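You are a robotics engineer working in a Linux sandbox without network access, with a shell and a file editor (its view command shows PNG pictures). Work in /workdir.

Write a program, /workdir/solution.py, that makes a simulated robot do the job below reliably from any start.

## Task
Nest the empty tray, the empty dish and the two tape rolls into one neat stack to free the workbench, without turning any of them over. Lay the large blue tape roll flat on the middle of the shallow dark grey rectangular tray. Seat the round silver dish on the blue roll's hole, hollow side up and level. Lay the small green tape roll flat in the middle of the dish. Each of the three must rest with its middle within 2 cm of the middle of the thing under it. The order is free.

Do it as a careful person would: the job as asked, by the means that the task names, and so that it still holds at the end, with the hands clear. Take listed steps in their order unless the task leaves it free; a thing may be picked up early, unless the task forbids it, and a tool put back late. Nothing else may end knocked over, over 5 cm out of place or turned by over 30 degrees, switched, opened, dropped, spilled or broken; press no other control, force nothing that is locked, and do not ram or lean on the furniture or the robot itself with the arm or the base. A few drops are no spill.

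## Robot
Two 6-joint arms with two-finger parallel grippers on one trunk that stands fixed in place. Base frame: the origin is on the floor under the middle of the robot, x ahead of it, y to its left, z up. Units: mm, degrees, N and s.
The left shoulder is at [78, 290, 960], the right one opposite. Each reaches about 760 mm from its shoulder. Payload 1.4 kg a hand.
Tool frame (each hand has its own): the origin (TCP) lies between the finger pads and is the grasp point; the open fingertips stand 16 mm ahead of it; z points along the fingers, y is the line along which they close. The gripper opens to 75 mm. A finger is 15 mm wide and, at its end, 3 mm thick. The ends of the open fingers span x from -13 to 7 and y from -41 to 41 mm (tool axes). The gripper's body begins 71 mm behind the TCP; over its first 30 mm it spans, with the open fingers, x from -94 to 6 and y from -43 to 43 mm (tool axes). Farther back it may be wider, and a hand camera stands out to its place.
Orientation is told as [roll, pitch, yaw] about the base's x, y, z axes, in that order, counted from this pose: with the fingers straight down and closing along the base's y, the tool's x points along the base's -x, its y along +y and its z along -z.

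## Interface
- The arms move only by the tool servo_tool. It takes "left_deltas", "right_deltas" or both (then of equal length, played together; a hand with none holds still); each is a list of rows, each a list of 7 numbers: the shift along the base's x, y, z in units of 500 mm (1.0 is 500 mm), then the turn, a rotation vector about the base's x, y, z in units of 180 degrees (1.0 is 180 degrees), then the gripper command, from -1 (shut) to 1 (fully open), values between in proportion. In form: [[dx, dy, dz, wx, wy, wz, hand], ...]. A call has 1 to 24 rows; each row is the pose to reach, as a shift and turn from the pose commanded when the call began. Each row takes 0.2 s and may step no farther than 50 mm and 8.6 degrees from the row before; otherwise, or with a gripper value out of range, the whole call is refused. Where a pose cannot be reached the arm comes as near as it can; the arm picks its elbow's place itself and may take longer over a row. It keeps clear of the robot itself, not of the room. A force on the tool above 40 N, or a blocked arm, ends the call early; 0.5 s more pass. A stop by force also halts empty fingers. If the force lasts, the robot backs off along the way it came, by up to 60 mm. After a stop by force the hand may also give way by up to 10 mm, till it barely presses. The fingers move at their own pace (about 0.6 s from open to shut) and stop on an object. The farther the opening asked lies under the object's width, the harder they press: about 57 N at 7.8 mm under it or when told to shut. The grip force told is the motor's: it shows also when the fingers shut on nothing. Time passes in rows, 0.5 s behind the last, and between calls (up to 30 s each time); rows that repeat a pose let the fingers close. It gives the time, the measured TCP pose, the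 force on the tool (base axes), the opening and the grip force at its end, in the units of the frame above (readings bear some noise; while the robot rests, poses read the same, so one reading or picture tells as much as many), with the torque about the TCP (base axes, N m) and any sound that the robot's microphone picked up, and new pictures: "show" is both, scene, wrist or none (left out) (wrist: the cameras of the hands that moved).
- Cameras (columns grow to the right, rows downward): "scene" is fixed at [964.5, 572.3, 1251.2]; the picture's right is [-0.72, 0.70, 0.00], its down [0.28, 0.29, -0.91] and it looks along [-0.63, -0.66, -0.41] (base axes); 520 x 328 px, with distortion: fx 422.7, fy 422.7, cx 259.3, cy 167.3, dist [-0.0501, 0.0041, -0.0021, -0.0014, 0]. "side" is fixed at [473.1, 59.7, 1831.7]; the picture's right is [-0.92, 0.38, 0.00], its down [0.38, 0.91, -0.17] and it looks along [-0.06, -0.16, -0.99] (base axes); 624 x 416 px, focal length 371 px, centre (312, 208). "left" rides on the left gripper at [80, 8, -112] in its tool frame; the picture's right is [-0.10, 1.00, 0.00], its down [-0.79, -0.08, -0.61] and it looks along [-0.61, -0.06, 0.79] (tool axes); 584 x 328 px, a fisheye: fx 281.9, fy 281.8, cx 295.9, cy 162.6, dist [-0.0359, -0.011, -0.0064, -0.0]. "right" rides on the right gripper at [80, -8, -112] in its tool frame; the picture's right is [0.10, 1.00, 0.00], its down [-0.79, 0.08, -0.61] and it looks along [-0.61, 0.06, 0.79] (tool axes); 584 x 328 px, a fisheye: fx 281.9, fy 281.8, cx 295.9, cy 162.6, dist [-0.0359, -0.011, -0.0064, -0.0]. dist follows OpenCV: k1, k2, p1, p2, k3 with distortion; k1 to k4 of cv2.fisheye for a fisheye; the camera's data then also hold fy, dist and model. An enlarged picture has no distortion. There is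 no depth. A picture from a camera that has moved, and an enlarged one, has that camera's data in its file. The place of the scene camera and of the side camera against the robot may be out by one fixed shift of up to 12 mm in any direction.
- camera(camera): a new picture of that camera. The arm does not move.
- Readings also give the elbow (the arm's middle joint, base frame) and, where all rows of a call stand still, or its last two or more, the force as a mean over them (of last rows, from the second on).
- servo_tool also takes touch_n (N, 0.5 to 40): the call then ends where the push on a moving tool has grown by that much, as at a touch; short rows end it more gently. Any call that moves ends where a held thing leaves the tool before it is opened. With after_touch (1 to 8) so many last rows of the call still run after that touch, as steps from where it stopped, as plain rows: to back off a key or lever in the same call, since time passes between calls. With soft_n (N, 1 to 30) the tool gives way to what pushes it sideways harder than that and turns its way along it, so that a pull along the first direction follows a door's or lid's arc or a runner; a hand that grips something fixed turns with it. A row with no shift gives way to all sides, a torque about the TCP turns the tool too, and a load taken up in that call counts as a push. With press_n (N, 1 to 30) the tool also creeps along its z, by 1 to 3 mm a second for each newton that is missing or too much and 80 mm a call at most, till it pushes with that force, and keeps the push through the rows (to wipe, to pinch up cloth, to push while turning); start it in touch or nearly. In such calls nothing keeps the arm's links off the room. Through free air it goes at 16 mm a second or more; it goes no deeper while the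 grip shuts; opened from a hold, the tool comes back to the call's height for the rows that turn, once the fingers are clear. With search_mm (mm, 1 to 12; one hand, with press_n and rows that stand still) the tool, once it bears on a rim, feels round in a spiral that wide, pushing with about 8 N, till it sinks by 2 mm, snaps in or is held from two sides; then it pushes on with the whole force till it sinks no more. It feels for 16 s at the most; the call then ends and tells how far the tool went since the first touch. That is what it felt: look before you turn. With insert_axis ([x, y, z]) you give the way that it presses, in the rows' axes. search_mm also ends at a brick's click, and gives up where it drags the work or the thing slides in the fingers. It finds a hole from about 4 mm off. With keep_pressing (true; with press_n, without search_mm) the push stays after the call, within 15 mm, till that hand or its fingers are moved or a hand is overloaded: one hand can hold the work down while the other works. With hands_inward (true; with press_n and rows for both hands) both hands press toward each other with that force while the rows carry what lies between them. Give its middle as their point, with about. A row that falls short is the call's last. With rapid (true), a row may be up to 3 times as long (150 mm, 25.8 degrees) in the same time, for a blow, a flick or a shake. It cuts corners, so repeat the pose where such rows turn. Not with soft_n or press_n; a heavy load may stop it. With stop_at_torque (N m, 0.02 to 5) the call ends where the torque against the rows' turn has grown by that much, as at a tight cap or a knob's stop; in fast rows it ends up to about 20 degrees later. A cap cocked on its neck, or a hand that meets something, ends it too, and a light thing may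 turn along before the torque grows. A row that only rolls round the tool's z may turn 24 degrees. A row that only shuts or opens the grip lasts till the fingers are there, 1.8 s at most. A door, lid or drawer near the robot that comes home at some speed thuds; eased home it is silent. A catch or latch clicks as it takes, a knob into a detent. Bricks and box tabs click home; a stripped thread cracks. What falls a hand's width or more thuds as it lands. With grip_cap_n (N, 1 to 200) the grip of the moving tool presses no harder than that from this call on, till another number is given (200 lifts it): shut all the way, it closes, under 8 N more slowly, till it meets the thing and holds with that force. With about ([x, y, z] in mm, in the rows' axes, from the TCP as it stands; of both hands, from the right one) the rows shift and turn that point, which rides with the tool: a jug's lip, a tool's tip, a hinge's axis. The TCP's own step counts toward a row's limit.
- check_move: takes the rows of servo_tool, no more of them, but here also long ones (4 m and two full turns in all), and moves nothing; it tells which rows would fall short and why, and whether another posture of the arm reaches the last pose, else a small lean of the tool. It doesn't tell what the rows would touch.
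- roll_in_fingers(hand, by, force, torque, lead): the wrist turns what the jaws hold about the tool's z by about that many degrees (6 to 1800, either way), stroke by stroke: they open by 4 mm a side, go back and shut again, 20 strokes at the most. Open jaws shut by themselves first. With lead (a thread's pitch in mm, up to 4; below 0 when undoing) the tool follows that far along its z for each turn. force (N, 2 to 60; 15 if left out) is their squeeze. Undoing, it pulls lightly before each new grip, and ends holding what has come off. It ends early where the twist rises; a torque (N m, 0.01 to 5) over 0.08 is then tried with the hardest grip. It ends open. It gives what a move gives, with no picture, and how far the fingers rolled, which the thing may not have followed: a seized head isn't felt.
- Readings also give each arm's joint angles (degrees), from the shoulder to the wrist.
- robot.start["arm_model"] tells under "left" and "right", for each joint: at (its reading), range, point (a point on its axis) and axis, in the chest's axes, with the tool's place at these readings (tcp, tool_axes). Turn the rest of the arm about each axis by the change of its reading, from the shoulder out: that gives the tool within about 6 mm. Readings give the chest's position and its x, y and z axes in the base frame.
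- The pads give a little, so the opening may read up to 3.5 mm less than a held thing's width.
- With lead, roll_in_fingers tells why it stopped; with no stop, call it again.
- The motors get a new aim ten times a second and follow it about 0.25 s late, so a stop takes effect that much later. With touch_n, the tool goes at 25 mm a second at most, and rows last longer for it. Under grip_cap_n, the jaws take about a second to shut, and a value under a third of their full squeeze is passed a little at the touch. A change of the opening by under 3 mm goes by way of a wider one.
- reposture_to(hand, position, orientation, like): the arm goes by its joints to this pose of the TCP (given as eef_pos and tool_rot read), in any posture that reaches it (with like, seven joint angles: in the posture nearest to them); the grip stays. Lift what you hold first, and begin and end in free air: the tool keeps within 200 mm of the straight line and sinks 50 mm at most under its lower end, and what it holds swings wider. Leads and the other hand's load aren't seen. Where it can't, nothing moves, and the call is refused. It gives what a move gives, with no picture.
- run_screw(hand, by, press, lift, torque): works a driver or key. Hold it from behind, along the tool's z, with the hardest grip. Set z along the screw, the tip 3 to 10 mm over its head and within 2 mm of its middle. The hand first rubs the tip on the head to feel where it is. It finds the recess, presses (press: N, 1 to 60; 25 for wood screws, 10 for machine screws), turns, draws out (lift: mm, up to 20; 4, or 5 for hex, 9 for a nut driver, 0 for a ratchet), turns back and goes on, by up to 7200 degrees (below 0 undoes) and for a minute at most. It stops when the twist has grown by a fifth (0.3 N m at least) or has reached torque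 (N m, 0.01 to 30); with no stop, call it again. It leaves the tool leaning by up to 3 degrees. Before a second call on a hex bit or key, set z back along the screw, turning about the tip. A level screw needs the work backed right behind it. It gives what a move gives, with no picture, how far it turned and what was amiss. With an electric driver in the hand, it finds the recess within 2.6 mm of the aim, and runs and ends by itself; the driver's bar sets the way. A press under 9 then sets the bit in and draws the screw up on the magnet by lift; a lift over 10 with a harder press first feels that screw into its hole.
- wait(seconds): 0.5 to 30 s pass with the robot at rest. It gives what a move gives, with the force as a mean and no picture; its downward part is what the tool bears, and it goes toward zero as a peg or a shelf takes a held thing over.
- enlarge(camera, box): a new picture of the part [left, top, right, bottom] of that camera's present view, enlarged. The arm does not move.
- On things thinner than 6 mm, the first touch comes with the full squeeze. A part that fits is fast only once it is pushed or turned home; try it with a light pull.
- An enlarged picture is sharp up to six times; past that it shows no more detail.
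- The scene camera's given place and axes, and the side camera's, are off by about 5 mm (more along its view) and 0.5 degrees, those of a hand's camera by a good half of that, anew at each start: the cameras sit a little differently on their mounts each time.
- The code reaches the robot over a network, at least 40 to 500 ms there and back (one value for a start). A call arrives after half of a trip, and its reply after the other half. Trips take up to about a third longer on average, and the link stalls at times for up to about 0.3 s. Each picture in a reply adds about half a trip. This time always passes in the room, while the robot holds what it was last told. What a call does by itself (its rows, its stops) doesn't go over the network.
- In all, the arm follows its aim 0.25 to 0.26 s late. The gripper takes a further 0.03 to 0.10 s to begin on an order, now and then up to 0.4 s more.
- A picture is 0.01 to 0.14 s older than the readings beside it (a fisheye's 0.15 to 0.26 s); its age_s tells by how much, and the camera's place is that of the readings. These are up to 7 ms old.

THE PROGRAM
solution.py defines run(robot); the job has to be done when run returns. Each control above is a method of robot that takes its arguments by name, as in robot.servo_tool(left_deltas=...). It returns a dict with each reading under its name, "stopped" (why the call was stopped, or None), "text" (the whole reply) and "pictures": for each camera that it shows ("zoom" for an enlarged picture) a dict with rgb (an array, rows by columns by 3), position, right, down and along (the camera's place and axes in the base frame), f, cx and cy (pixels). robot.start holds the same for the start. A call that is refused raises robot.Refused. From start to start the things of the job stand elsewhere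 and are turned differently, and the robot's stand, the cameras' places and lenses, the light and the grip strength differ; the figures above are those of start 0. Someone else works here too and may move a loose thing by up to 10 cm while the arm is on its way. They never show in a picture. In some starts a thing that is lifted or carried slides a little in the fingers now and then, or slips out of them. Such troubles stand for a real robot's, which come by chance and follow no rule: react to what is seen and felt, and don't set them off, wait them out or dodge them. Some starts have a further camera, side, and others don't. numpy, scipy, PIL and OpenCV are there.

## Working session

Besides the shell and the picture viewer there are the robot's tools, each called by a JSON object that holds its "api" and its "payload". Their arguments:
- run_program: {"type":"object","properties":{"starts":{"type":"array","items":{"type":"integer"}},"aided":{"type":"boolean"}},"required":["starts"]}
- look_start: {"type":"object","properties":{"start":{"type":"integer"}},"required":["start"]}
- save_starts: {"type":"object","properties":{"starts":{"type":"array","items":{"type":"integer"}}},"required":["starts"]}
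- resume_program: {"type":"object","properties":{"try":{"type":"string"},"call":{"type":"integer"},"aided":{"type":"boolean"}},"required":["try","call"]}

Start 0 reads:
t: 0.0
left_eef_pos: [299.9, 143.2, 1007.4]
left_tool_rot: [-0.4, 0.1, -0.2]
left_wrist_force: [-0.3, -0.4, 0.0]
left_ft_torque: [0.03, -0.02, 0.01]
left_width: 75.0
left_grip_force: 0.1
left_joint angles: [28.7, 11.7, 0.0, 85.5, 82.7, 89.6, 28.5]
left_elbow: [125.2, 265.1, 1219.0]
right_eef_pos: [263.3, -464.1, 1005.6]
right_tool_rot: [-0.8, 0.1, -0.2]
right_wrist_force: [0.4, 0.5, 0.1]
right_ft_torque: [-0.01, 0.03, 0.01]
right_width: 75.0
right_grip_force: 0.0
right_joint angles: [-33.2, 5.3, 0.0, 93.2, 81.1, 90.7, -33.0]
right_elbow: [97.0, -323.9, 1222.9]
chest position: [-0.1, 0.1, 960.0]
chest axes: [[1.0, -0.0002, 0.0], [0.0002, 1.0, 0.0], [0.0, 0.0, 1.0]]
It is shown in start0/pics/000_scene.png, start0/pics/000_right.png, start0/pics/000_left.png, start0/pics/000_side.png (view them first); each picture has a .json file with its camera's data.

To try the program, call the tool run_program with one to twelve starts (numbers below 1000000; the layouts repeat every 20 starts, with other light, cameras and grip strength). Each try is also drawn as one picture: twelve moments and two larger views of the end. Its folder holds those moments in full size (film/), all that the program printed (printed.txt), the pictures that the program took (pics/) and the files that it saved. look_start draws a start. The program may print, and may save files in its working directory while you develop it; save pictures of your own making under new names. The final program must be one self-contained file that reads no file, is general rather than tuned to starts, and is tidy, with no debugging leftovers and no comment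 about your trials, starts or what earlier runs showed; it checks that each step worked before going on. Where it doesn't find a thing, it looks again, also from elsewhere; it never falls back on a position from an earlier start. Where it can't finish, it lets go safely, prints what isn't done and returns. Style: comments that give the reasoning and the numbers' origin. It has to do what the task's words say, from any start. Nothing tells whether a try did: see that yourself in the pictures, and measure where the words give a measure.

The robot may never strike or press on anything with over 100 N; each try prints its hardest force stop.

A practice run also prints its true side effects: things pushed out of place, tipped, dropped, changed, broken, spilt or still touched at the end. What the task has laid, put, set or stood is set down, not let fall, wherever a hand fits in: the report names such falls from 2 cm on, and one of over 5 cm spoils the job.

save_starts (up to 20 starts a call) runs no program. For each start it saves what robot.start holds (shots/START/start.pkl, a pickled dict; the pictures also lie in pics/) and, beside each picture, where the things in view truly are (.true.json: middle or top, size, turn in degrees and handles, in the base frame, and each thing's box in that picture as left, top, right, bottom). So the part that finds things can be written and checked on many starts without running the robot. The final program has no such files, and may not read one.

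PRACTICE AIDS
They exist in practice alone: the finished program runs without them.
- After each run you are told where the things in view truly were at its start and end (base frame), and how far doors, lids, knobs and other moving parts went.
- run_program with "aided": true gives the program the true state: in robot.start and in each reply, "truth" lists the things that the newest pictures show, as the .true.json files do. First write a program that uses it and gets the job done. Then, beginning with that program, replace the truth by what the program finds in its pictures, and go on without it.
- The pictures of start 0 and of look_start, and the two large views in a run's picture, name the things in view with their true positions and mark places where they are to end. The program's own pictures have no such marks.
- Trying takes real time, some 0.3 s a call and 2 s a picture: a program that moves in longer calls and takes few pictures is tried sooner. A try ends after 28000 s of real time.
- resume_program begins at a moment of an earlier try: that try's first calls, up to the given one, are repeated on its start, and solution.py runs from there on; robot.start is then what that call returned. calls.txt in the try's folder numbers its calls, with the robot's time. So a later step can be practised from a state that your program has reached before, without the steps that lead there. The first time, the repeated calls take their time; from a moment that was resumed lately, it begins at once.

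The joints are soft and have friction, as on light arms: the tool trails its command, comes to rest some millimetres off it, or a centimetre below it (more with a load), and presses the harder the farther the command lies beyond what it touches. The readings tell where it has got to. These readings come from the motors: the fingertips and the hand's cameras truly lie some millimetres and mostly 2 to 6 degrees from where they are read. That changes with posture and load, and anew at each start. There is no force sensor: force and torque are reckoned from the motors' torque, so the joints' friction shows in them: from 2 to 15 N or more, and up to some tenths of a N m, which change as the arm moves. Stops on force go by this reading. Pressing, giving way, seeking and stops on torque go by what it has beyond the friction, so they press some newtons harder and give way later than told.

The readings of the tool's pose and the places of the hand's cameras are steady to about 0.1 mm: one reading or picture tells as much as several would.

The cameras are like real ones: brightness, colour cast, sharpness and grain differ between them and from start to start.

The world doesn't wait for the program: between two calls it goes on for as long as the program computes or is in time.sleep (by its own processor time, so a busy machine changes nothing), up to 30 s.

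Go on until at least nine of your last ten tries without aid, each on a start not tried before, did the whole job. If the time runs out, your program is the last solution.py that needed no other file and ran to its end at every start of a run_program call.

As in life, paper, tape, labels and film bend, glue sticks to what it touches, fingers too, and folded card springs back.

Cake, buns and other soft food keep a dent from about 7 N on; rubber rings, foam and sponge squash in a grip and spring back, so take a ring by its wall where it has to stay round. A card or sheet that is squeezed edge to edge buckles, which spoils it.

```bash
cd /workdir; ls -laR . | head -50; for f in start0/pics/*.json; do echo $f; cat $f; echo; done; nproc; free -g; python3 -c "import cv2, scipy, numpy; print(cv2.__version__, scipy.__version__, numpy.__version__)"; python3 --version; pip list 2>/dev/null
```

```text
.:
total 16
drwxr-xr-x  4 agent agent 4096 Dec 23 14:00 .
drwxr-xr-x 22 root  root  4096 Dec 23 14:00 ..
drwxr-xr-x  2 agent agent 4096 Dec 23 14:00 pics
drwxr-xr-x  3 agent agent 4096 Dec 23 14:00 start0

./pics:
total 8
drwxr-xr-x 2 agent agent 4096 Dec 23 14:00 .
drwxr-xr-x 4 agent agent 4096 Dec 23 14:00 ..

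./start0:
total 12
drwxr-xr-x 3 agent agent 4096 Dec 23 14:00 .
drwxr-xr-x 4 agent agent 4096 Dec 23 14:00 ..
drwxr-xr-x 2 agent agent 4096 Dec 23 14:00 pics

./start0/pics:
total 1284
drwxr-xr-x 2 agent agent   4096 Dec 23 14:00 .
drwxr-xr-x 3 agent agent   4096 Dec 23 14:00 ..
-rw-r--r-- 1 agent agent    272 Jan  1  1970 000_left.json
-rw-r--r-- 1 agent agent 251967 Jan  1  1970 000_left.png
-rw-r--r-- 1 agent agent    271 Jan  1  1970 000_right.json
-rw-r--r-- 1 agent agent 284538 Jan  1  1970 000_right.png
-rw-r--r-- 1 agent agent    275 Jan  1  1970 000_scene.json
-rw-r--r-- 1 agent agent 279967 Jan  1  1970 000_scene.png
-rw-r--r-- 1 agent agent    194 Jan  1  1970 000_side.json
-rw-r--r-- 1 agent agent 463899 Jan  1  1970 000_side.png
start0/pics/000_left.json
{"position": [220.4, 152.6, 1118.6], "right": [0.1014, 0.9948, -0.0086], "down": [0.7889, -0.0752, 0.6099], "along": [0.606, -0.0686, -0.7925], "f": 281.9, "cx": 295.9, "cy": 162.6, "fy": 281.8, "dist": [-0.0359, -0.011, -0.0064, -0.0], "model": "fisheye", "age_s": 0.238}
start0/pics/000_right.json
{"position": [184.0, -470.4, 1117.8], "right": [-0.0945, 0.9955, -0.014], "down": [0.7891, 0.0834, 0.6087], "along": [0.607, 0.0464, -0.7933], "f": 281.9, "cx": 295.9, "cy": 162.6, "fy": 281.8, "dist": [-0.0359, -0.011, -0.0064, -0.0], "model": "fisheye", "age_s": 0.176}
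start0/pics/000_scene.json
{"position": [964.5, 572.3, 1251.2], "right": [-0.7187, 0.6953, 0.0], "down": [0.2835, 0.293, -0.9131], "along": [-0.6349, -0.6562, -0.4077], "f": 422.7, "cx": 259.3, "cy": 167.3, "fy": 422.7, "dist": [-0.0501, 0.0041, -0.0021, -0.0014, 0], "model": "radial", "age_s": 0.042}
start0/pics/000_side.json
{"position": [473.1, 59.7, 1831.7], "right": [-0.9247, 0.3806, 0.0], "down": [0.3752, 0.9116, -0.168], "along": [-0.0639, -0.1553, -0.9858], "f": 371.4, "cx": 312.0, "cy": 208.0, "age_s": 0.089}
2
               total        used        free      shared  buff/cache   available
Mem:               3           0           3           0           0           3
Swap:              0           0           0
4.12.0 1.16.1 2.3.5
Python 3.13.15
```

View /workdir/start0/pics/000_scene.png

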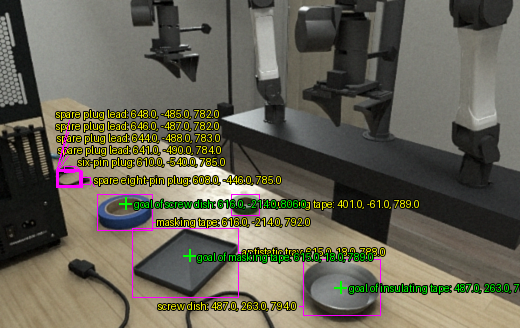

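View /workdir/start0/pics/000_right.png

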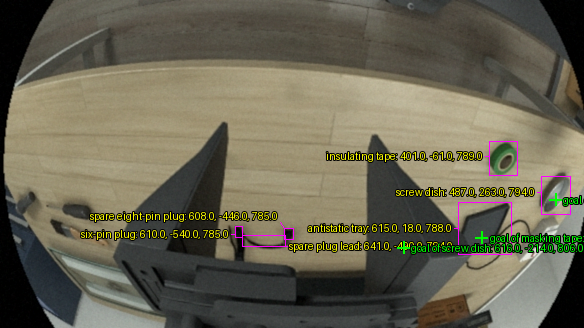

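View /workdir/start0/pics/000_left.png

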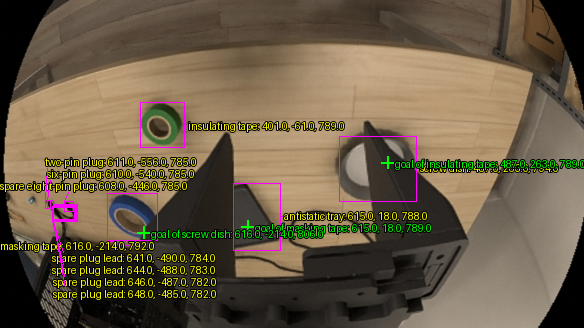

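View /workdir/start0/pics/000_side.png

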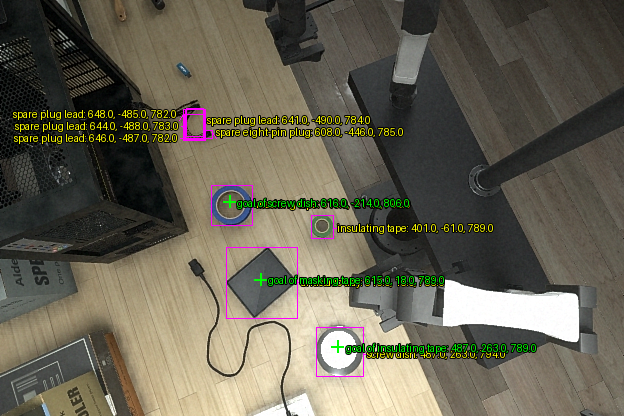

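{"api": "save_starts", "payload": {"starts": [0,1,2,3,4,5,6,7,8,9,10,11,12,13,14,15,16,17,18,19]}}

```text
shots/0: start.pkl, pics/000_scene.true.json, pics/000_right.true.json, pics/000_left.true.json, pics/000_side.true.json
shots/1: start.pkl, pics/000_scene.true.json, pics/000_right.true.json, pics/000_left.true.json, pics/000_side.true.json
shots/2: start.pkl, pics/000_scene.true.json, pics/000_right.true.json, pics/000_left.true.json, pics/000_side.true.json
shots/3: start.pkl, pics/000_scene.true.json, pics/000_right.true.json, pics/000_left.true.json, pics/000_side.true.json
shots/4: start.pkl, pics/000_scene.true.json, pics/000_right.true.json, pics/000_left.true.json, pics/000_side.true.json
shots/5: start.pkl, pics/000_scene.true.json, pics/000_right.true.json, pics/000_left.true.json, pics/000_side.true.json
shots/6: start.pkl, pics/000_scene.true.json, pics/000_right.true.json, pics/000_left.true.json, pics/000_side.true.json
shots/7: start.pkl, pics/000_scene.true.json, pics/000_right.true.json, pics/000_left.true.json, pics/000_side.true.json
shots/8: start.pkl, pics/000_scene.true.json, pics/000_right.true.json, pics/000_left.true.json, pics/000_side.true.json
shots/9: start.pkl, pics/000_scene.true.json, pics/000_right.true.json, pics/000_left.true.json, pics/000_side.true.json
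shots/10: start.pkl, pics/000_scene.true.json, pics/000_right.true.json, pics/000_left.true.json, pics/000_side.true.json
shots/11: start.pkl, pics/000_scene.true.json, pics/000_right.true.json, pics/000_left.true.json, pics/000_side.true.json
shots/12: start.pkl, pics/000_scene.true.json, pics/000_right.true.json, pics/000_left.true.json, pics/000_side.true.json
shots/13: start.pkl, pics/000_scene.true.json, pics/000_right.true.json, pics/000_left.true.json, pics/000_side.true.json
shots/14: start.pkl, pics/000_scene.true.json, pics/000_right.true.json, pics/000_left.true.json, pics/000_side.true.json
shots/15: start.pkl, pics/000_scene.true.json, pics/000_right.true.json, pics/000_left.true.json, pics/000_side.true.json
shots/16: start.pkl, pics/000_scene.true.json, pics/000_right.true.json, pics/000_left.true.json, pics/000_side.true.json
shots/17: start.pkl, pics/000_scene.true.json, pics/000_right.true.json, pics/000_left.true.json, pics/000_side.true.json
shots/18: start.pkl, pics/000_scene.true.json, pics/000_right.true.json, pics/000_left.true.json, pics/000_side.true.json
shots/19: start.pkl, pics/000_scene.true.json, pics/000_right.true.json, pics/000_left.true.json, pics/000_side.true.json
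```

```bash
cd /workdir; ls -R shots/0; cat shots/0/pics/000_scene.true.json; echo; python3 -c "
import pickle, pprint
s=pickle.load(open('shots/0/start.pkl','rb'))
for k,v in s.items():
    if k=='pictures':
        for c,p in v.items():
            print(c,{a:(b if a!='rgb' else (b.shape,b.dtype)) for a,b in p.items()})
    else:
        print(k); pprint.pprint(v,width=200)
"
```

```text
shots/0:
pics
start.pkl

shots/0/pics:
000_left.json
000_left.png
000_left.true.json
000_right.json
000_right.png
000_right.true.json
000_scene.json
000_scene.png
000_scene.true.json
000_side.json
000_side.png
000_side.true.json
{"time_s": 0.0, "things": [{"name": "masking tape", "centre": [616.0, -214.0, 792.0], "size": [112.0, 112.0, 25.0], "yaw": -88.0, "tilt": 0, "foot_top_z": [780.0, 805.0], "box": [97, 194, 152, 230]}, {"name": "antistatic tray", "centre": [615.0, 18.0, 788.0], "size": [128.0, 152.0, 16.0], "yaw": 108.0, "tilt": 0, "foot_top_z": [780.0, 796.0], "box": [132, 228, 238, 297]}, {"name": "screw dish", "centre": [487.0, 263.0, 794.0], "size": [124.0, 121.0, 27.0], "yaw": 53.0, "tilt": 0, "foot_top_z": [780.0, 807.0], "box": [303, 259, 380, 315]}, {"name": "insulating tape", "centre": [401.0, -61.0, 789.0], "size": [62.0, 62.0, 19.0], "yaw": 170.0, "tilt": 0, "foot_top_z": [780.0, 799.0], "box": [231, 194, 259, 215]}, {"name": "spare eight-pin plug", "centre": [608.0, -446.0, 785.0], "size": [17.0, 10.0, 20.0], "yaw": -90.0, "tilt": 90, "foot_top_z": [780.0, 790.0], "box": [79, 177, 90, 184]}, {"name": "six-pin plug", "centre": [610.0, -540.0, 785.0], "size": [12.0, 10.0, 20.0], "yaw": -90.0, "tilt": 90, "foot_top_z": [780.0, 790.0], "box": [64, 166, 74, 172]}, {"name": "two-pin plug", "centre": [611.0, -556.0, 785.0], "size": [7.0, 10.0, 22.0], "yaw": -90.0, "tilt":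 91, "foot_top_z": [780.0, 790.0]}, {"name": "spare plug lead", "centre": [641.0, -490.0, 784.0], "corners": [[651.0, -461.0, 781.0], [619.0, -452.0, 785.0], [615.0, -535.0, 788.0], [650.0, -511.0, 782.0]], "top_z": 788.0, "box": [58, 169, 79, 185]}, {"name": "spare plug lead", "centre": [644.0, -488.0, 783.0], "corners": [[652.0, -456.0, 781.0], [619.0, -448.0, 785.0], [615.0, -535.0, 786.0], [652.0, -513.0, 781.0]], "top_z": 786.0, "box": [57, 170, 80, 186]}, {"name": "spare plug lead", "centre": [646.0, -487.0, 782.0], "corners": [[652.0, -451.0, 781.0], [619.0, -444.0, 785.0], [615.0, -535.0, 784.0], [654.0, -515.0, 781.0]], "top_z": 785.0, "box": [56, 170, 81, 186]}, {"name": "spare plug lead", "centre": [648.0, -485.0, 782.0], "corners": [[659.0, -453.0, 781.0], [619.0, -439.0, 785.0], [615.0, -535.0, 781.0], [655.0, -518.0, 781.0]], "top_z": 785.0, "box": [56, 171, 82, 187]}]}
stopped
None
text
('t: 0.0\n'
 'left_eef_pos: [299.9, 143.2, 1007.4]\n'
 'left_tool_rot: [-0.4, 0.1, -0.2]\n'
 'left_wrist_force: [-0.3, -0.4, 0.0]\n'
 'left_ft_torque: [0.03, -0.02, 0.01]\n'
 'left_width: 75.0\n'
 'left_grip_force: 0.1\n'
 'left_joint angles: [28.7, 11.7, 0.0, 85.5, 82.7, 89.6, 28.5]\n'
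 'left_elbow: [125.2, 265.1, 1219.0]\n'
 'right_eef_pos: [263.3, -464.1, 1005.6]\n'
 'right_tool_rot: [-0.8, 0.1, -0.2]\n'
 'right_wrist_force: [0.4, 0.5, 0.1]\n'
 'right_ft_torque: [-0.01, 0.03, 0.01]\n'
 'right_width: 75.0\n'
 'right_grip_force: 0.0\n'
 'right_joint angles: [-33.2, 5.3, 0.0, 93.2, 81.1, 90.7, -33.0]\n'
 'right_elbow: [97.0, -323.9, 1222.9]\n'
 'chest position: [-0.1, 0.1, 960.0]\n'
 'chest axes: [[1.0, -0.0002, 0.0], [0.0002, 1.0, 0.0], [0.0, 0.0, 1.0]]')
t
0.0
left_eef_pos
[299.9, 143.2, 1007.4]
left_tool_rot
[-0.4, 0.1, -0.2]
left_wrist_force
[-0.3, -0.4, 0.0]
left_ft_torque
[0.03, -0.02, 0.01]
left_width
75.0
left_grip_force
0.1
left_joint angles
[28.7, 11.7, 0.0, 85.5, 82.7, 89.6, 28.5]
left_elbow
[125.2, 265.1, 1219.0]
right_eef_pos
[263.3, -464.1, 1005.6]
right_tool_rot
[-0.8, 0.1, -0.2]
right_wrist_force
[0.4, 0.5, 0.1]
right_ft_torque
[-0.01, 0.03, 0.01]
right_width
75.0
right_grip_force
0.0
right_joint angles
[-33.2, 5.3, 0.0, 93.2, 81.1, 90.7, -33.0]
right_elbow
[97.0, -323.9, 1222.9]
chest position
[-0.1, 0.1, 960.0]
chest axes
[[1.0, -0.0002, 0.0], [0.0002, 1.0, 0.0], [0.0, 0.0, 1.0]]
scene {'position': array([ 964.5,  572.3, 1251.2]), 'right': array([-0.7187,  0.6953,  0.    ]), 'down': array([ 0.2835,  0.293 , -0.9131]), 'along': array([-0.6349, -0.6562, -0.4077]), 'f': 422.7, 'cx': 259.3, 'cy': 167.3, 'fy': 422.7, 'dist': array([-0.0501,  0.0041, -0.0021, -0.0014,  0.    ]), 'model': 'radial', 'age_s': 0.042, 'rgb': ((328, 520, 3), dtype('uint8'))}
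right {'position': array([ 184. , -470.4, 1117.8]), 'right': array([-0.0945,  0.9955, -0.014 ]), 'down': array([0.7891, 0.0834, 0.6087]), 'along': array([ 0.607 ,  0.0464, -0.7933]), 'f': 281.9, 'cx': 295.9, 'cy': 162.6, 'fy': 281.8, 'dist': array([-0.0359, -0.011 , -0.0064, -0.    ]), 'model': 'fisheye', 'age_s': 0.176, 'rgb': ((328, 584, 3), dtype('uint8'))}
left {'position': array([ 220.4,  152.6, 1118.6]), 'right': array([ 0.1014,  0.9948, -0.0086]), 'down': array([ 0.7889, -0.0752,  0.6099]), 'along': array([ 0.606 , -0.0686, -0.7925]), 'f': 281.9, 'cx': 295.9, 'cy': 162.6, 'fy': 281.8, 'dist': array([-0.0359, -0.011 , -0.0064, -0.    ]), 'model': 'fisheye', 'age_s': 0.238, 'rgb': ((328, 584, 3), dtype('uint8'))}
side {'position': array([ 473.1,   59.7, 1831.7]), 'right': array([-0.9247,  0.3806,  0.    ]), 'down': array([ 0.3752,  0.9116, -0.168 ]), 'along': array([-0.0639, -0.1553, -0.9858]), 'f': 371.4, 'cx': 312.0, 'cy': 208.0, 'age_s': 0.089, 'rgb': ((416, 624, 3), dtype('uint8'))}
arm_model
{'left': {'at': [28.69, 11.69, 0.0, 85.48, 82.74, 89.56, 28.48],
          'axis': [[0.0, 0.0, -1.0], [0.4801, 0.8772, 0.0], [0.0, 0.0, 0.0], [0.4801, 0.8772, 0.0], [0.4801, 0.8772, 0.0], [0.8772, -0.4801, 0.0015], [0.0023, 0.0075, 1.0]],
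          'point': [[60.0, 300.0, -40.9], [77.5, 290.4, 0.0], [77.5, 290.4, 0.0], [124.5, 264.7, 258.5], [344.3, 144.4, 287.5], [379.0, 125.4, 213.5], [344.3, 144.1, 178.2]],
          'range': [[-148.0, 173.0], [-88.0, 118.0], [0.0, 0.0], [2.0, 175.0], [-88.0, 88.0], [2.0, 178.0], [-118.0, 118.0]],
          'slides': [False, False, False, False, False, False, False],
          'tcp': [300.0, 143.3, 47.3],
          'tool_axes': [[-1.0, 0.0037, 0.0023], [0.0037, 1.0, -0.0075], [-0.0023, -0.0075, -1.0]]},
 'right': {'at': [-33.17, 5.33, 0.0, 93.24, 81.1, 90.7, -33.0],
           'axis': [[0.0, 0.0, 1.0], [0.5471, 0.8371, 0.0], [0.0, 0.0, 0.0], [0.5471, 0.8371, 0.0], [0.5471, 0.8371, 0.0], [-0.8371, 0.5471, -0.0058], [-0.0019, -0.0134, -0.9999]],
           'point': [[60.0, -300.0, -40.9], [76.8, -310.9, 0.0], [76.8, -310.9, 0.0], [97.3, -324.3, 262.9], [307.6, -461.8, 285.7], [341.0, -483.6, 211.9], [307.8, -462.5, 176.4]],
           'range': [[-148.0, 173.0], [-88.0, 118.0], [0.0, 0.0], [2.0, 175.0], [-88.0, 88.0], [2.0, 178.0], [-118.0, 118.0]],
           'slides': [False, False, False, False, False, False, False],
           'tcp': [263.6, -464.1, 45.5],
           'tool_axes': [[-1.0, 0.003, 0.0019], [0.0029, 0.9999, -0.0134], [-0.0019, -0.0134, -0.9999]]}}
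```

```bash
cd /workdir; mkdir -p dev; cat > dev/mont.py <<'E'
import pickle, numpy as np, cv2, sys
for cam in ['scene','side','left','right']:
    for part in range(2):
        ims=[]
        for i in range(part*10,part*10+10):
            s=pickle.load(open(f'shots/{i}/start.pkl','rb'))
            if cam in s['pictures']:
                im=np.array(s['pictures'][cam]['rgb'])[:,:,::-1].copy()
            else: im=np.zeros((328,520,3),np.uint8)
            sh=im.shape
            c=np.zeros((416,624,3),np.uint8) if cam=='side' else np.zeros((340,600,3),np.uint8)
            c[:min(sh[0],c.shape[0]),:min(sh[1],c.shape[1])]=im[:c.shape[0],:c.shape[1]]
            cv2.putText(c,f'{i} {sh[1]}x{sh[0]}',(5,20),0,0.7,(0,255,255),2)
            ims.append(c)
        ims+= [np.zeros_like(ims[0])]*2
        cv2.imwrite(f'dev/m_{cam}{part}.png',np.vstack([np.hstack(ims[r*3:r*3+3]) for r in range(4)]))
E
python3 dev/mont.py
```

```text
(no output)
```

View /workdir/dev/m_scene0.png

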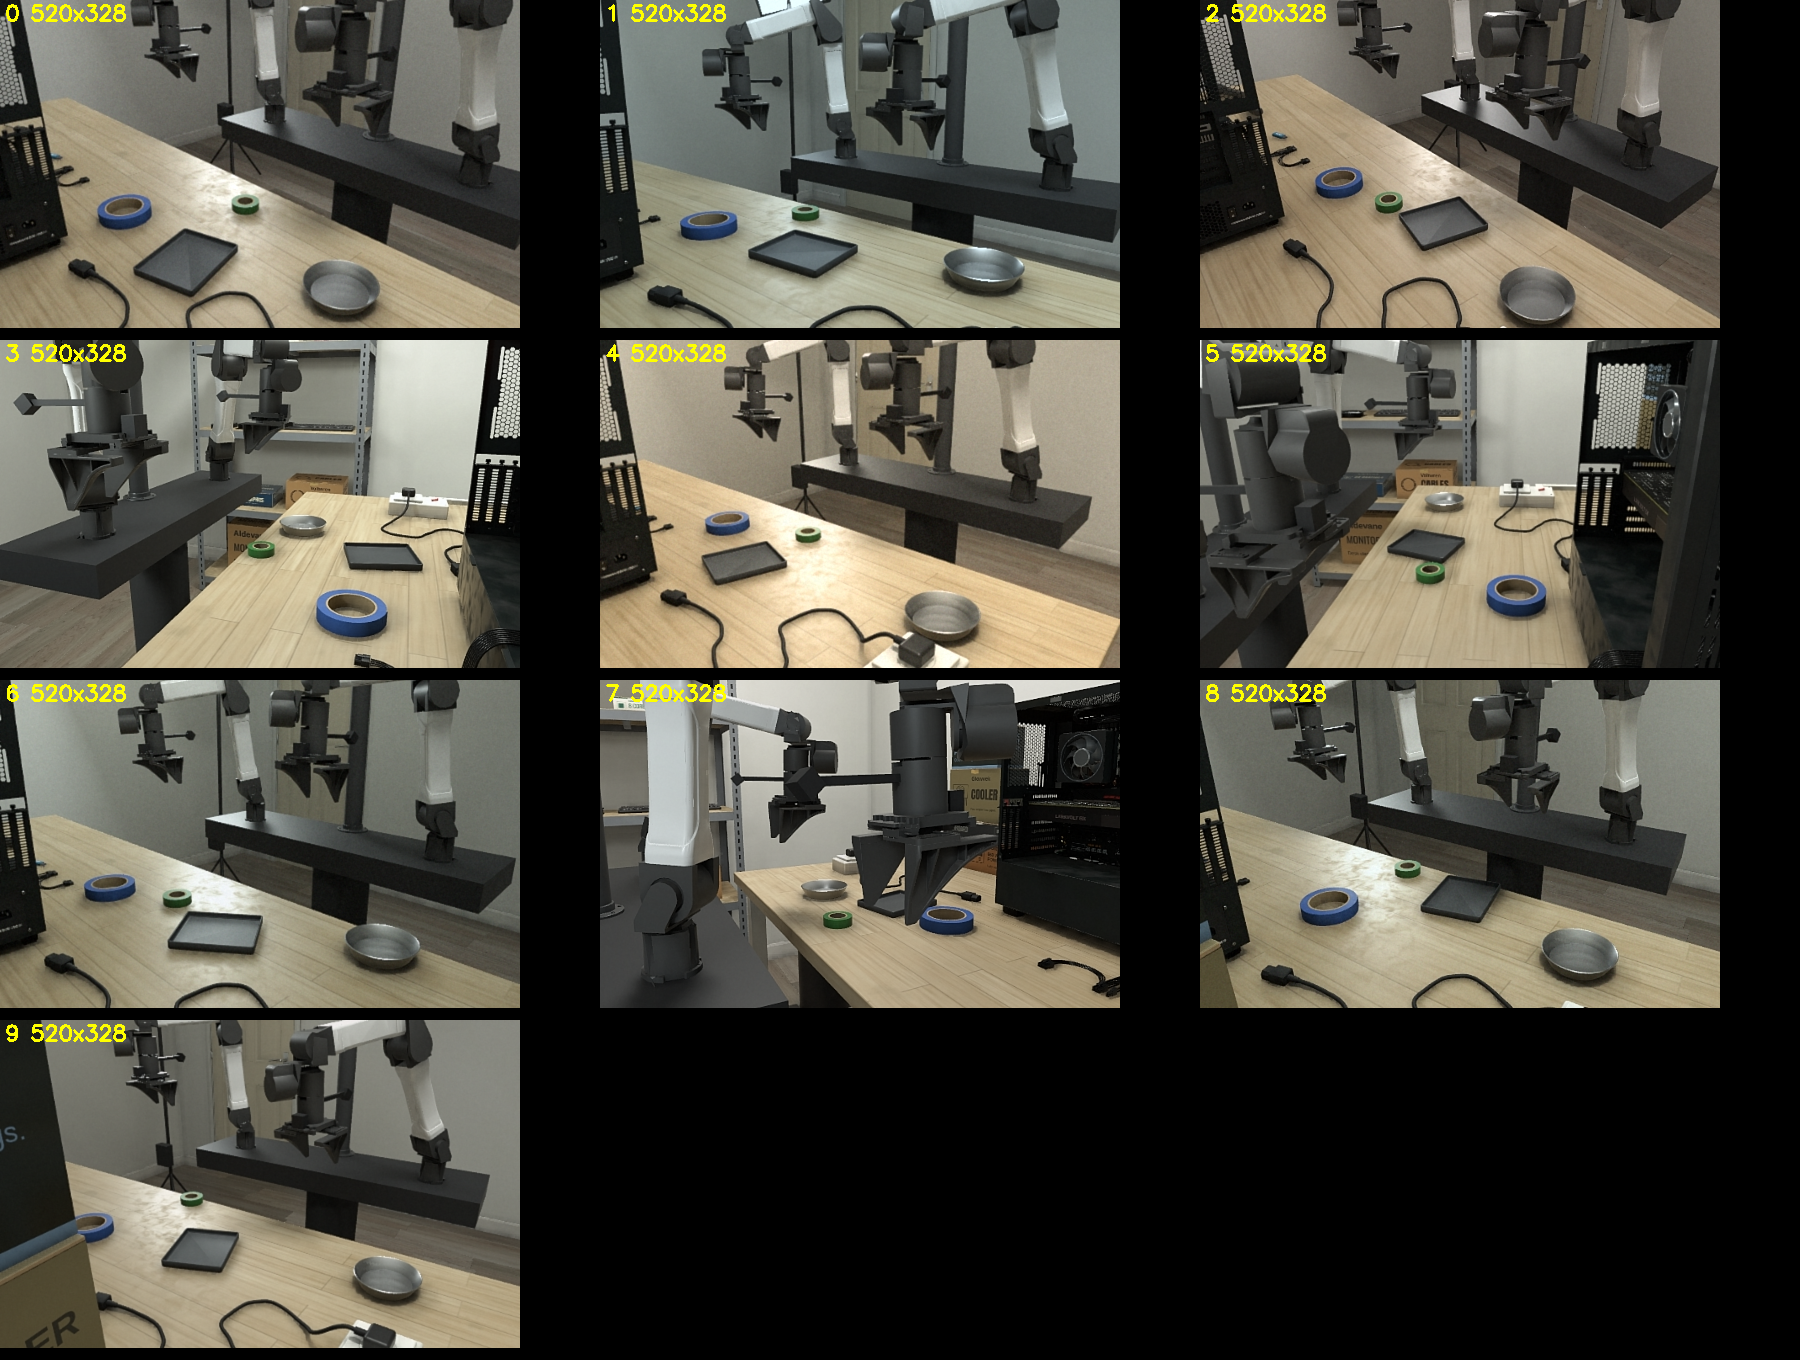

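View /workdir/dev/m_scene1.png

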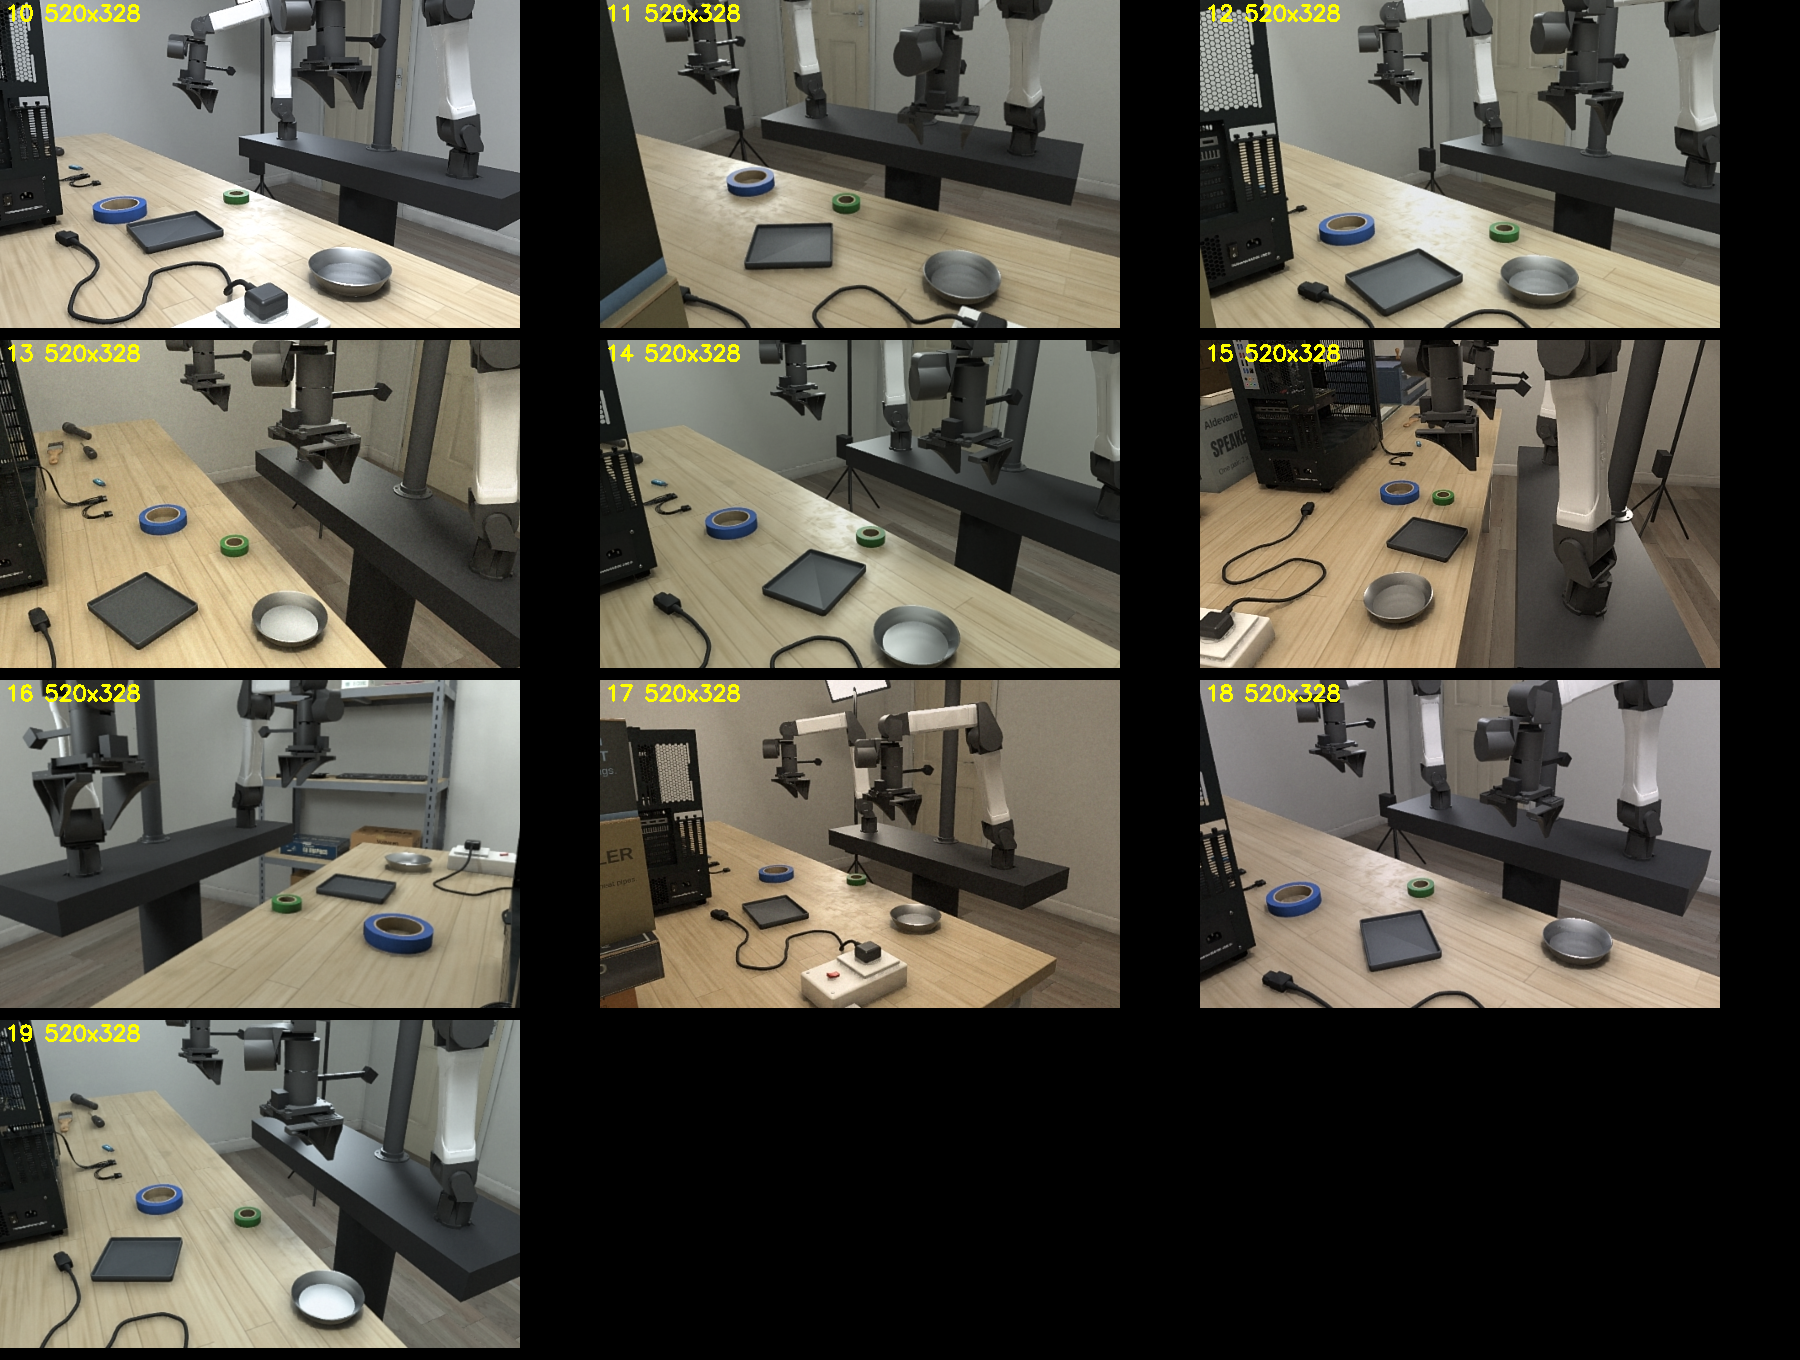

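```bash
cd /workdir; cat > dev/tab.py <<'E'
import pickle, numpy as np, json, glob, sys
for i in map(int,sys.argv[1:]):
    s=pickle.load(open(f'shots/{i}/start.pkl','rb'))
    th={}; seen={}
    for f in glob.glob(f'shots/{i}/pics/*.true.json'):
        for t in json.load(open(f))['things']:
            th[t['name']]=t; seen.setdefault(t['name'],[]).append(f.split('_')[-1][:2])
    print(i, list(s['pictures']), s['left_eef_pos'], s['right_eef_pos'], s['chest position'], 'scene',s['pictures']['scene']['position'])
    for n in ['masking tape','antistatic tray','screw dish','insulating tape']:
        t=th.pop(n,None)
        if t: print('    ',n[:7],t['centre'],t['size'],t['yaw'],t['foot_top_z'],','.join(sorted(seen[n])))
        else: print('   ',n,'MISSING')
    print('     other',{n[:9]:[int(c) for c in t['centre'][:2]] for n,t in th.items() if 'plug' not in n})
E
python3 dev/tab.py $(seq 0 19)
```

```text
0 ['scene', 'right', 'left', 'side'] [299.9, 143.2, 1007.4] [263.3, -464.1, 1005.6] [-0.1, 0.1, 960.0] scene [ 964.5  572.3 1251.2]
     masking [616.0, -214.0, 792.0] [112.0, 112.0, 25.0] -88.0 [780.0, 805.0] le,ri,sc,si
     antista [615.0, 18.0, 788.0] [128.0, 152.0, 16.0] 108.0 [780.0, 796.0] le,ri,sc,si
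     screw d [487.0, 263.0, 794.0] [124.0, 121.0, 27.0] 53.0 [780.0, 807.0] le,ri,sc,si
     insulat [401.0, -61.0, 789.0] [62.0, 62.0, 19.0] 170.0 [780.0, 799.0] le,ri,sc,si
     other {}
1 ['scene', 'right', 'left', 'side'] [264.8, 63.8, 964.3] [252.7, -477.4, 962.5] [0.1, 0.2, 960.1] scene [1030.3  507.2 1089.2]
     masking [564.0, -246.0, 792.0] [112.0, 112.0, 25.0] -24.0 [780.0, 805.0] le,ri,sc,si
     antista [530.0, -2.0, 788.0] [128.0, 152.0, 16.0] -174.0 [780.0, 796.0] le,ri,sc,si
     screw d [418.0, 284.0, 794.0] [124.0, 121.0, 27.0] -11.0 [780.0, 807.0] le,ri,sc,si
     insulat [375.0, -156.0, 789.0] [62.0, 62.0, 19.0] -130.0 [780.0, 799.0] le,ri,sc,si
     other {'usb stick': [605, -615]}
2 ['scene', 'right', 'left', 'side'] [324.2, 224.8, 993.9] [285.8, -430.5, 961.4] [-0.0, -0.0, 959.9] scene [ 936.8  725.7 1306.6]
     masking [591.0, -165.0, 792.0] [112.0, 112.0, 25.0] 128.0 [780.0, 805.0] le,ri,sc,si
     antista [490.0, 120.0, 788.0] [128.0, 152.0, 16.0] 79.0 [780.0, 796.0] le,ri,sc,si
     screw d [504.0, 396.0, 794.0] [124.0, 121.0, 27.0] 49.0 [780.0, 807.0] le,ri,sc,si
     insulat [541.0, -15.0, 789.0] [62.0, 62.0, 19.0] -177.0 [780.0, 799.0] le,ri,sc,si
     other {'usb stick': [606, -565], 'mains lea': [711, 257]}
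3 ['scene', 'right', 'left', 'side'] [266.6, 62.1, 1007.0] [226.4, -498.8, 1005.1] [0.0, -0.1, 959.8] scene [ 633.3 -955.3 1137.7]
     masking [577.0, -329.0, 792.0] [112.0, 112.0, 25.0] 86.0 [780.0, 805.0] le,ri,sc,si
     antista [607.0, -49.0, 788.0] [128.0, 152.0, 16.0] -76.0 [780.0, 796.0] le,ri,sc,si
     screw d [396.0, 90.0, 794.0] [124.0, 121.0, 27.0] 170.0 [780.0, 807.0] le,ri,sc,si
     insulat [344.0, -101.0, 789.0] [62.0, 62.0, 19.0] 139.0 [780.0, 799.0] le,ri,sc,si
     other {}
4 ['scene', 'right', 'left', 'side'] [303.7, 135.4, 1000.2] [259.3, -467.2, 964.2] [-0.2, -0.0, 959.7] scene [1095.2  654.1 1196.8]
     masking [550.0, -282.0, 792.0] [112.0, 112.0, 25.0] 43.0 [780.0, 805.0] le,ri,sc,si
     antista [647.0, -66.0, 788.0] [128.0, 152.0, 16.0] 73.0 [780.0, 796.0] le,ri,sc,si
     screw d [557.0, 368.0, 794.0] [124.0, 121.0, 27.0] 154.0 [780.0, 807.0] le,ri,sc,si
     insulat [459.0, -69.0, 789.0] [62.0, 62.0, 19.0] -134.0 [780.0, 799.0] le,ri,sc,si
     other {}
5 ['scene', 'right', 'left', 'side'] [303.7, 253.1, 989.1] [289.8, -420.8, 961.7] [0.1, -0.1, 960.1] scene [ 574.2 -834.4 1210.9]
     masking [599.0, -122.0, 792.0] [112.0, 112.0, 25.0] -60.0 [780.0, 805.0] le,ri,sc,si
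     antista [386.0, 100.0, 788.0] [128.0, 152.0, 16.0] 72.0 [780.0, 796.0] le,ri,sc,si
     screw d [384.0, 416.0, 794.0] [124.0, 121.0, 27.0] 118.0 [780.0, 807.0] le,ri,sc,si
     insulat [420.0, -45.0, 789.0] [62.0, 62.0, 19.0] 22.0 [780.0, 799.0] le,ri,sc,si
     other {'usb stick': [555, -565], 'mains lea': [661, 257]}
6 ['scene', 'right', 'left', 'side'] [252.1, 102.5, 1010.2] [275.6, -449.0, 1000.2] [0.1, -0.0, 960.0] scene [1020.9  645.3 1152.6]
     masking [607.0, -229.0, 792.0] [112.0, 112.0, 25.0] -59.0 [780.0, 805.0] le,ri,sc,si
     antista [566.0, 106.0, 788.0] [128.0, 152.0, 16.0] 37.0 [780.0, 796.0] le,ri,sc,si
     screw d [418.0, 356.0, 794.0] [124.0, 121.0, 27.0] -66.0 [780.0, 807.0] le,ri,sc,si
     insulat [530.0, -73.0, 789.0] [62.0, 62.0, 19.0] -30.0 [780.0, 799.0] le,ri,sc,si
     other {}
7 ['scene', 'right', 'left', 'side'] [315.6, 106.7, 964.7] [264.3, -462.2, 961.3] [-0.0, 0.1, 959.9] scene [  39.  -829.4 1084. ]
     masking [594.0, -155.0, 792.0] [112.0, 112.0, 25.0] -165.0 [780.0, 805.0] le,ri,sc,si
     antista [578.0, 13.0, 788.0] [128.0, 152.0, 16.0] -77.0 [780.0, 796.0] le,ri,sc,si
     screw d [462.0, 192.0, 794.0] [124.0, 121.0, 27.0] -75.0 [780.0, 807.0] le,ri,sc,si
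     insulat [397.0, -38.0, 789.0] [62.0, 62.0, 19.0] -160.0 [780.0, 799.0] le,ri,sc,si
     other {'usb stick': [605, -615], 'mains lea': [711, 207]}
8 ['scene', 'right', 'left', 'side'] [295.6, 153.6, 985.4] [276.1, -442.7, 962.8] [0.0, 0.1, 960.0] scene [1059.5  494.5 1224.8]
     masking [579.0, -133.0, 792.0] [112.0, 112.0, 25.0] -124.0 [780.0, 805.0] le,ri,sc,si
     antista [394.0, 67.0, 788.0] [128.0, 152.0, 16.0] 103.0 [780.0, 796.0] le,ri,sc,si
     screw d [464.0, 343.0, 794.0] [124.0, 121.0, 27.0] -30.0 [780.0, 807.0] le,ri,sc,si
     insulat [353.0, -117.0, 789.0] [62.0, 62.0, 19.0] 68.0 [780.0, 799.0] le,ri,sc,si
     other {'usb stick': [606, -615]}
9 ['scene', 'right', 'left', 'side'] [324.9, 85.7, 964.2] [234.5, -492.5, 1025.7] [-0.1, -0.2, 960.1] scene [1136.5  468.8 1230.8]
     masking [654.0, -340.0, 792.0] [112.0, 112.0, 25.0] -174.0 [780.0, 805.0] le,ri,sc,si
     antista [575.0, -55.0, 788.0] [128.0, 152.0, 16.0] -68.0 [780.0, 796.0] le,ri,sc,si
     screw d [484.0, 317.0, 794.0] [124.0, 121.0, 27.0] 24.0 [780.0, 807.0] le,ri,sc,si
     insulat [383.0, -259.0, 789.0] [62.0, 62.0, 19.0] -107.0 [780.0, 799.0] le,ri,sc,si
     other {}
10 ['scene', 'right', 'left', 'side'] [296.7, 152.8, 1026.8] [279.7, -442.5, 965.6] [0.0, -0.1, 960.2] scene [ 973.8  757.4 1101.3]
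     masking [686.0, -125.0, 792.0] [112.0, 112.0, 25.0] -20.0 [780.0, 805.0] le,ri,sc,si
     antista [640.0, 43.0, 788.0] [128.0, 152.0, 16.0] 85.0 [780.0, 796.0] le,ri,sc,si
     screw d [510.0, 368.0, 794.0] [124.0, 121.0, 27.0] 114.0 [780.0, 807.0] le,ri,sc,si
     insulat [428.0, -56.0, 789.0] [62.0, 62.0, 19.0] 48.0 [780.0, 799.0] le,ri,sc,si
     other {}
11 ['scene', 'right', 'left', 'side'] [349.5, 189.2, 964.4] [264.6, -461.9, 961.9] [0.1, 0.1, 960.1] scene [1067.5  417.6 1241. ]
     masking [405.0, -258.0, 792.0] [112.0, 112.0, 25.0] 158.0 [780.0, 805.0] le,ri,sc,si
     antista [565.0, -12.0, 788.0] [128.0, 152.0, 16.0] 32.0 [780.0, 796.0] le,ri,sc,si
     screw d [514.0, 294.0, 794.0] [124.0, 121.0, 27.0] -5.0 [780.0, 807.0] le,ri,sc,si
     insulat [381.0, -4.0, 789.0] [62.0, 62.0, 19.0] 113.0 [780.0, 799.0] le,ri,sc,si
     other {'mains lea': [711, 157], 'usb stick': [605, -665], 'bench soc': [738, 370]}
12 ['scene', 'right', 'left', 'side'] [301.0, 141.8, 1007.2] [269.6, -458.0, 1006.1] [0.1, 0.2, 960.0] scene [1069.8  513.7 1156.3]
     masking [654.0, -200.0, 792.0] [112.0, 112.0, 25.0] 77.0 [780.0, 805.0] le,ri,sc,si
     antista [694.0, 34.0, 788.0] [128.0, 152.0, 16.0] -96.0 [780.0, 796.0] le,ri,sc,si
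     screw d [555.0, 204.0, 794.0] [124.0, 121.0, 27.0] -19.0 [780.0, 807.0] le,ri,sc,si
     insulat [439.0, 44.0, 789.0] [62.0, 62.0, 19.0] 105.0 [780.0, 799.0] le,ri,sc,si
     other {}
13 ['scene', 'right', 'left', 'side'] [255.2, 95.8, 1007.3] [256.0, -466.9, 1003.4] [0.1, 0.1, 959.9] scene [ 653.   658.4 1269.7]
     masking [492.0, -245.0, 792.0] [112.0, 112.0, 25.0] -79.0 [780.0, 805.0] le,ri,sc,si
     antista [601.0, 53.0, 788.0] [128.0, 152.0, 16.0] 25.0 [780.0, 796.0] le,ri,sc,si
     screw d [389.0, 197.0, 794.0] [124.0, 121.0, 27.0] -93.0 [780.0, 807.0] le,ri,sc,si
     insulat [381.0, -64.0, 789.0] [62.0, 62.0, 19.0] -5.0 [780.0, 799.0] le,ri,sc,si
     other {'usb stick': [605, -565]}
14 ['scene', 'right', 'left', 'side'] [309.4, 124.3, 964.2] [258.5, -474.2, 962.8] [0.0, -0.2, 960.1] scene [ 930.6  541.4 1217.5]
     masking [611.0, -285.0, 792.0] [112.0, 112.0, 25.0] 25.0 [780.0, 805.0] le,ri,sc,si
     antista [588.0, 12.0, 788.0] [128.0, 152.0, 16.0] 112.0 [780.0, 796.0] le,ri,sc,si
     screw d [570.0, 235.0, 794.0] [124.0, 121.0, 27.0] 1.0 [780.0, 807.0] le,ri,sc,si
     insulat [409.0, -42.0, 789.0] [62.0, 62.0, 19.0] 52.0 [780.0, 799.0] le,ri,sc,si
     other {}
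15 ['scene', 'right', 'left', 'side'] [253.6, 99.3, 1017.1] [264.1, -460.7, 960.2] [-0.0, 0.1, 959.9] scene [ 184.7  740.5 1252.3]
     masking [498.0, -162.0, 792.0] [112.0, 112.0, 25.0] -124.0 [780.0, 805.0] le,ri,sc,si
     antista [366.0, 54.0, 788.0] [128.0, 152.0, 16.0] -104.0 [780.0, 796.0] le,ri,sc,si
     screw d [373.0, 267.0, 794.0] [124.0, 121.0, 27.0] 32.0 [780.0, 807.0] le,ri,sc,si
     insulat [369.0, -153.0, 789.0] [62.0, 62.0, 19.0] -92.0 [780.0, 799.0] le,ri,sc,si
     other {'usb stick': [555, -615]}
16 ['scene', 'right', 'left', 'side'] [296.5, 150.8, 1020.0] [278.1, -441.5, 1002.1] [-0.1, 0.1, 960.1] scene [ 789.9 -827.  1100.5]
     masking [641.0, -127.0, 792.0] [112.0, 112.0, 25.0] -78.0 [780.0, 805.0] le,ri,sc,si
     antista [499.0, 83.0, 788.0] [128.0, 152.0, 16.0] -89.0 [780.0, 796.0] le,ri,sc,si
     screw d [558.0, 341.0, 794.0] [124.0, 121.0, 27.0] 156.0 [780.0, 807.0] le,ri,sc,si
     insulat [408.0, -90.0, 789.0] [62.0, 62.0, 19.0] 98.0 [780.0, 799.0] le,ri,sc,si
     other {}
17 ['scene', 'right', 'left', 'side'] [303.9, 136.0, 1007.6] [268.1, -458.5, 1005.6] [-0.1, 0.1, 960.0] scene [1099.1  945.7 1227.8]
     masking [504.0, -235.0, 792.0] [112.0, 112.0, 25.0] -168.0 [780.0, 805.0] le,ri,sc,si
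     antista [646.0, 25.0, 788.0] [128.0, 152.0, 16.0] -7.0 [780.0, 796.0] le,ri,sc,si
     screw d [408.0, 295.0, 794.0] [124.0, 121.0, 27.0] -23.0 [780.0, 807.0] le,ri,sc,si
     insulat [335.0, -31.0, 789.0] [62.0, 62.0, 19.0] -95.0 [780.0, 799.0] le,ri,sc,si
     other {'usb stick': [605, -615]}
18 ['scene', 'right', 'left', 'side'] [299.3, 148.9, 963.8] [260.5, -461.4, 986.5] [0.1, -0.1, 960.0] scene [1010.5  529.8 1248.9]
     masking [605.0, -252.0, 792.0] [112.0, 112.0, 25.0] -59.0 [780.0, 805.0] le,ri,sc,si
     antista [560.0, 27.0, 788.0] [128.0, 152.0, 16.0] 147.0 [780.0, 796.0] le,ri,sc,si
     screw d [375.0, 298.0, 794.0] [124.0, 121.0, 27.0] 163.0 [780.0, 807.0] le,ri,sc,si
     insulat [391.0, -75.0, 789.0] [62.0, 62.0, 19.0] 29.0 [780.0, 799.0] le,ri,sc,si
     other {'usb stick': [605, -615]}
19 ['scene', 'right', 'left', 'side'] [292.5, 163.8, 1006.3] [281.9, -434.5, 1006.3] [0.2, 0.2, 960.1] scene [ 690.7  773.7 1288.6]
     masking [537.0, -150.0, 792.0] [112.0, 112.0, 25.0] -36.0 [780.0, 805.0] le,ri,sc,si
     antista [629.0, 65.0, 788.0] [128.0, 152.0, 16.0] 65.0 [780.0, 796.0] le,ri,sc,si
     screw d [362.0, 324.0, 794.0] [124.0, 121.0, 27.0] -169.0 [780.0, 807.0] le,ri,sc,si
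     insulat [374.0, 14.0, 789.0] [62.0, 62.0, 19.0] 125.0 [780.0, 799.0] le,ri,sc,si
     other {'usb stick': [605, -565]}
```

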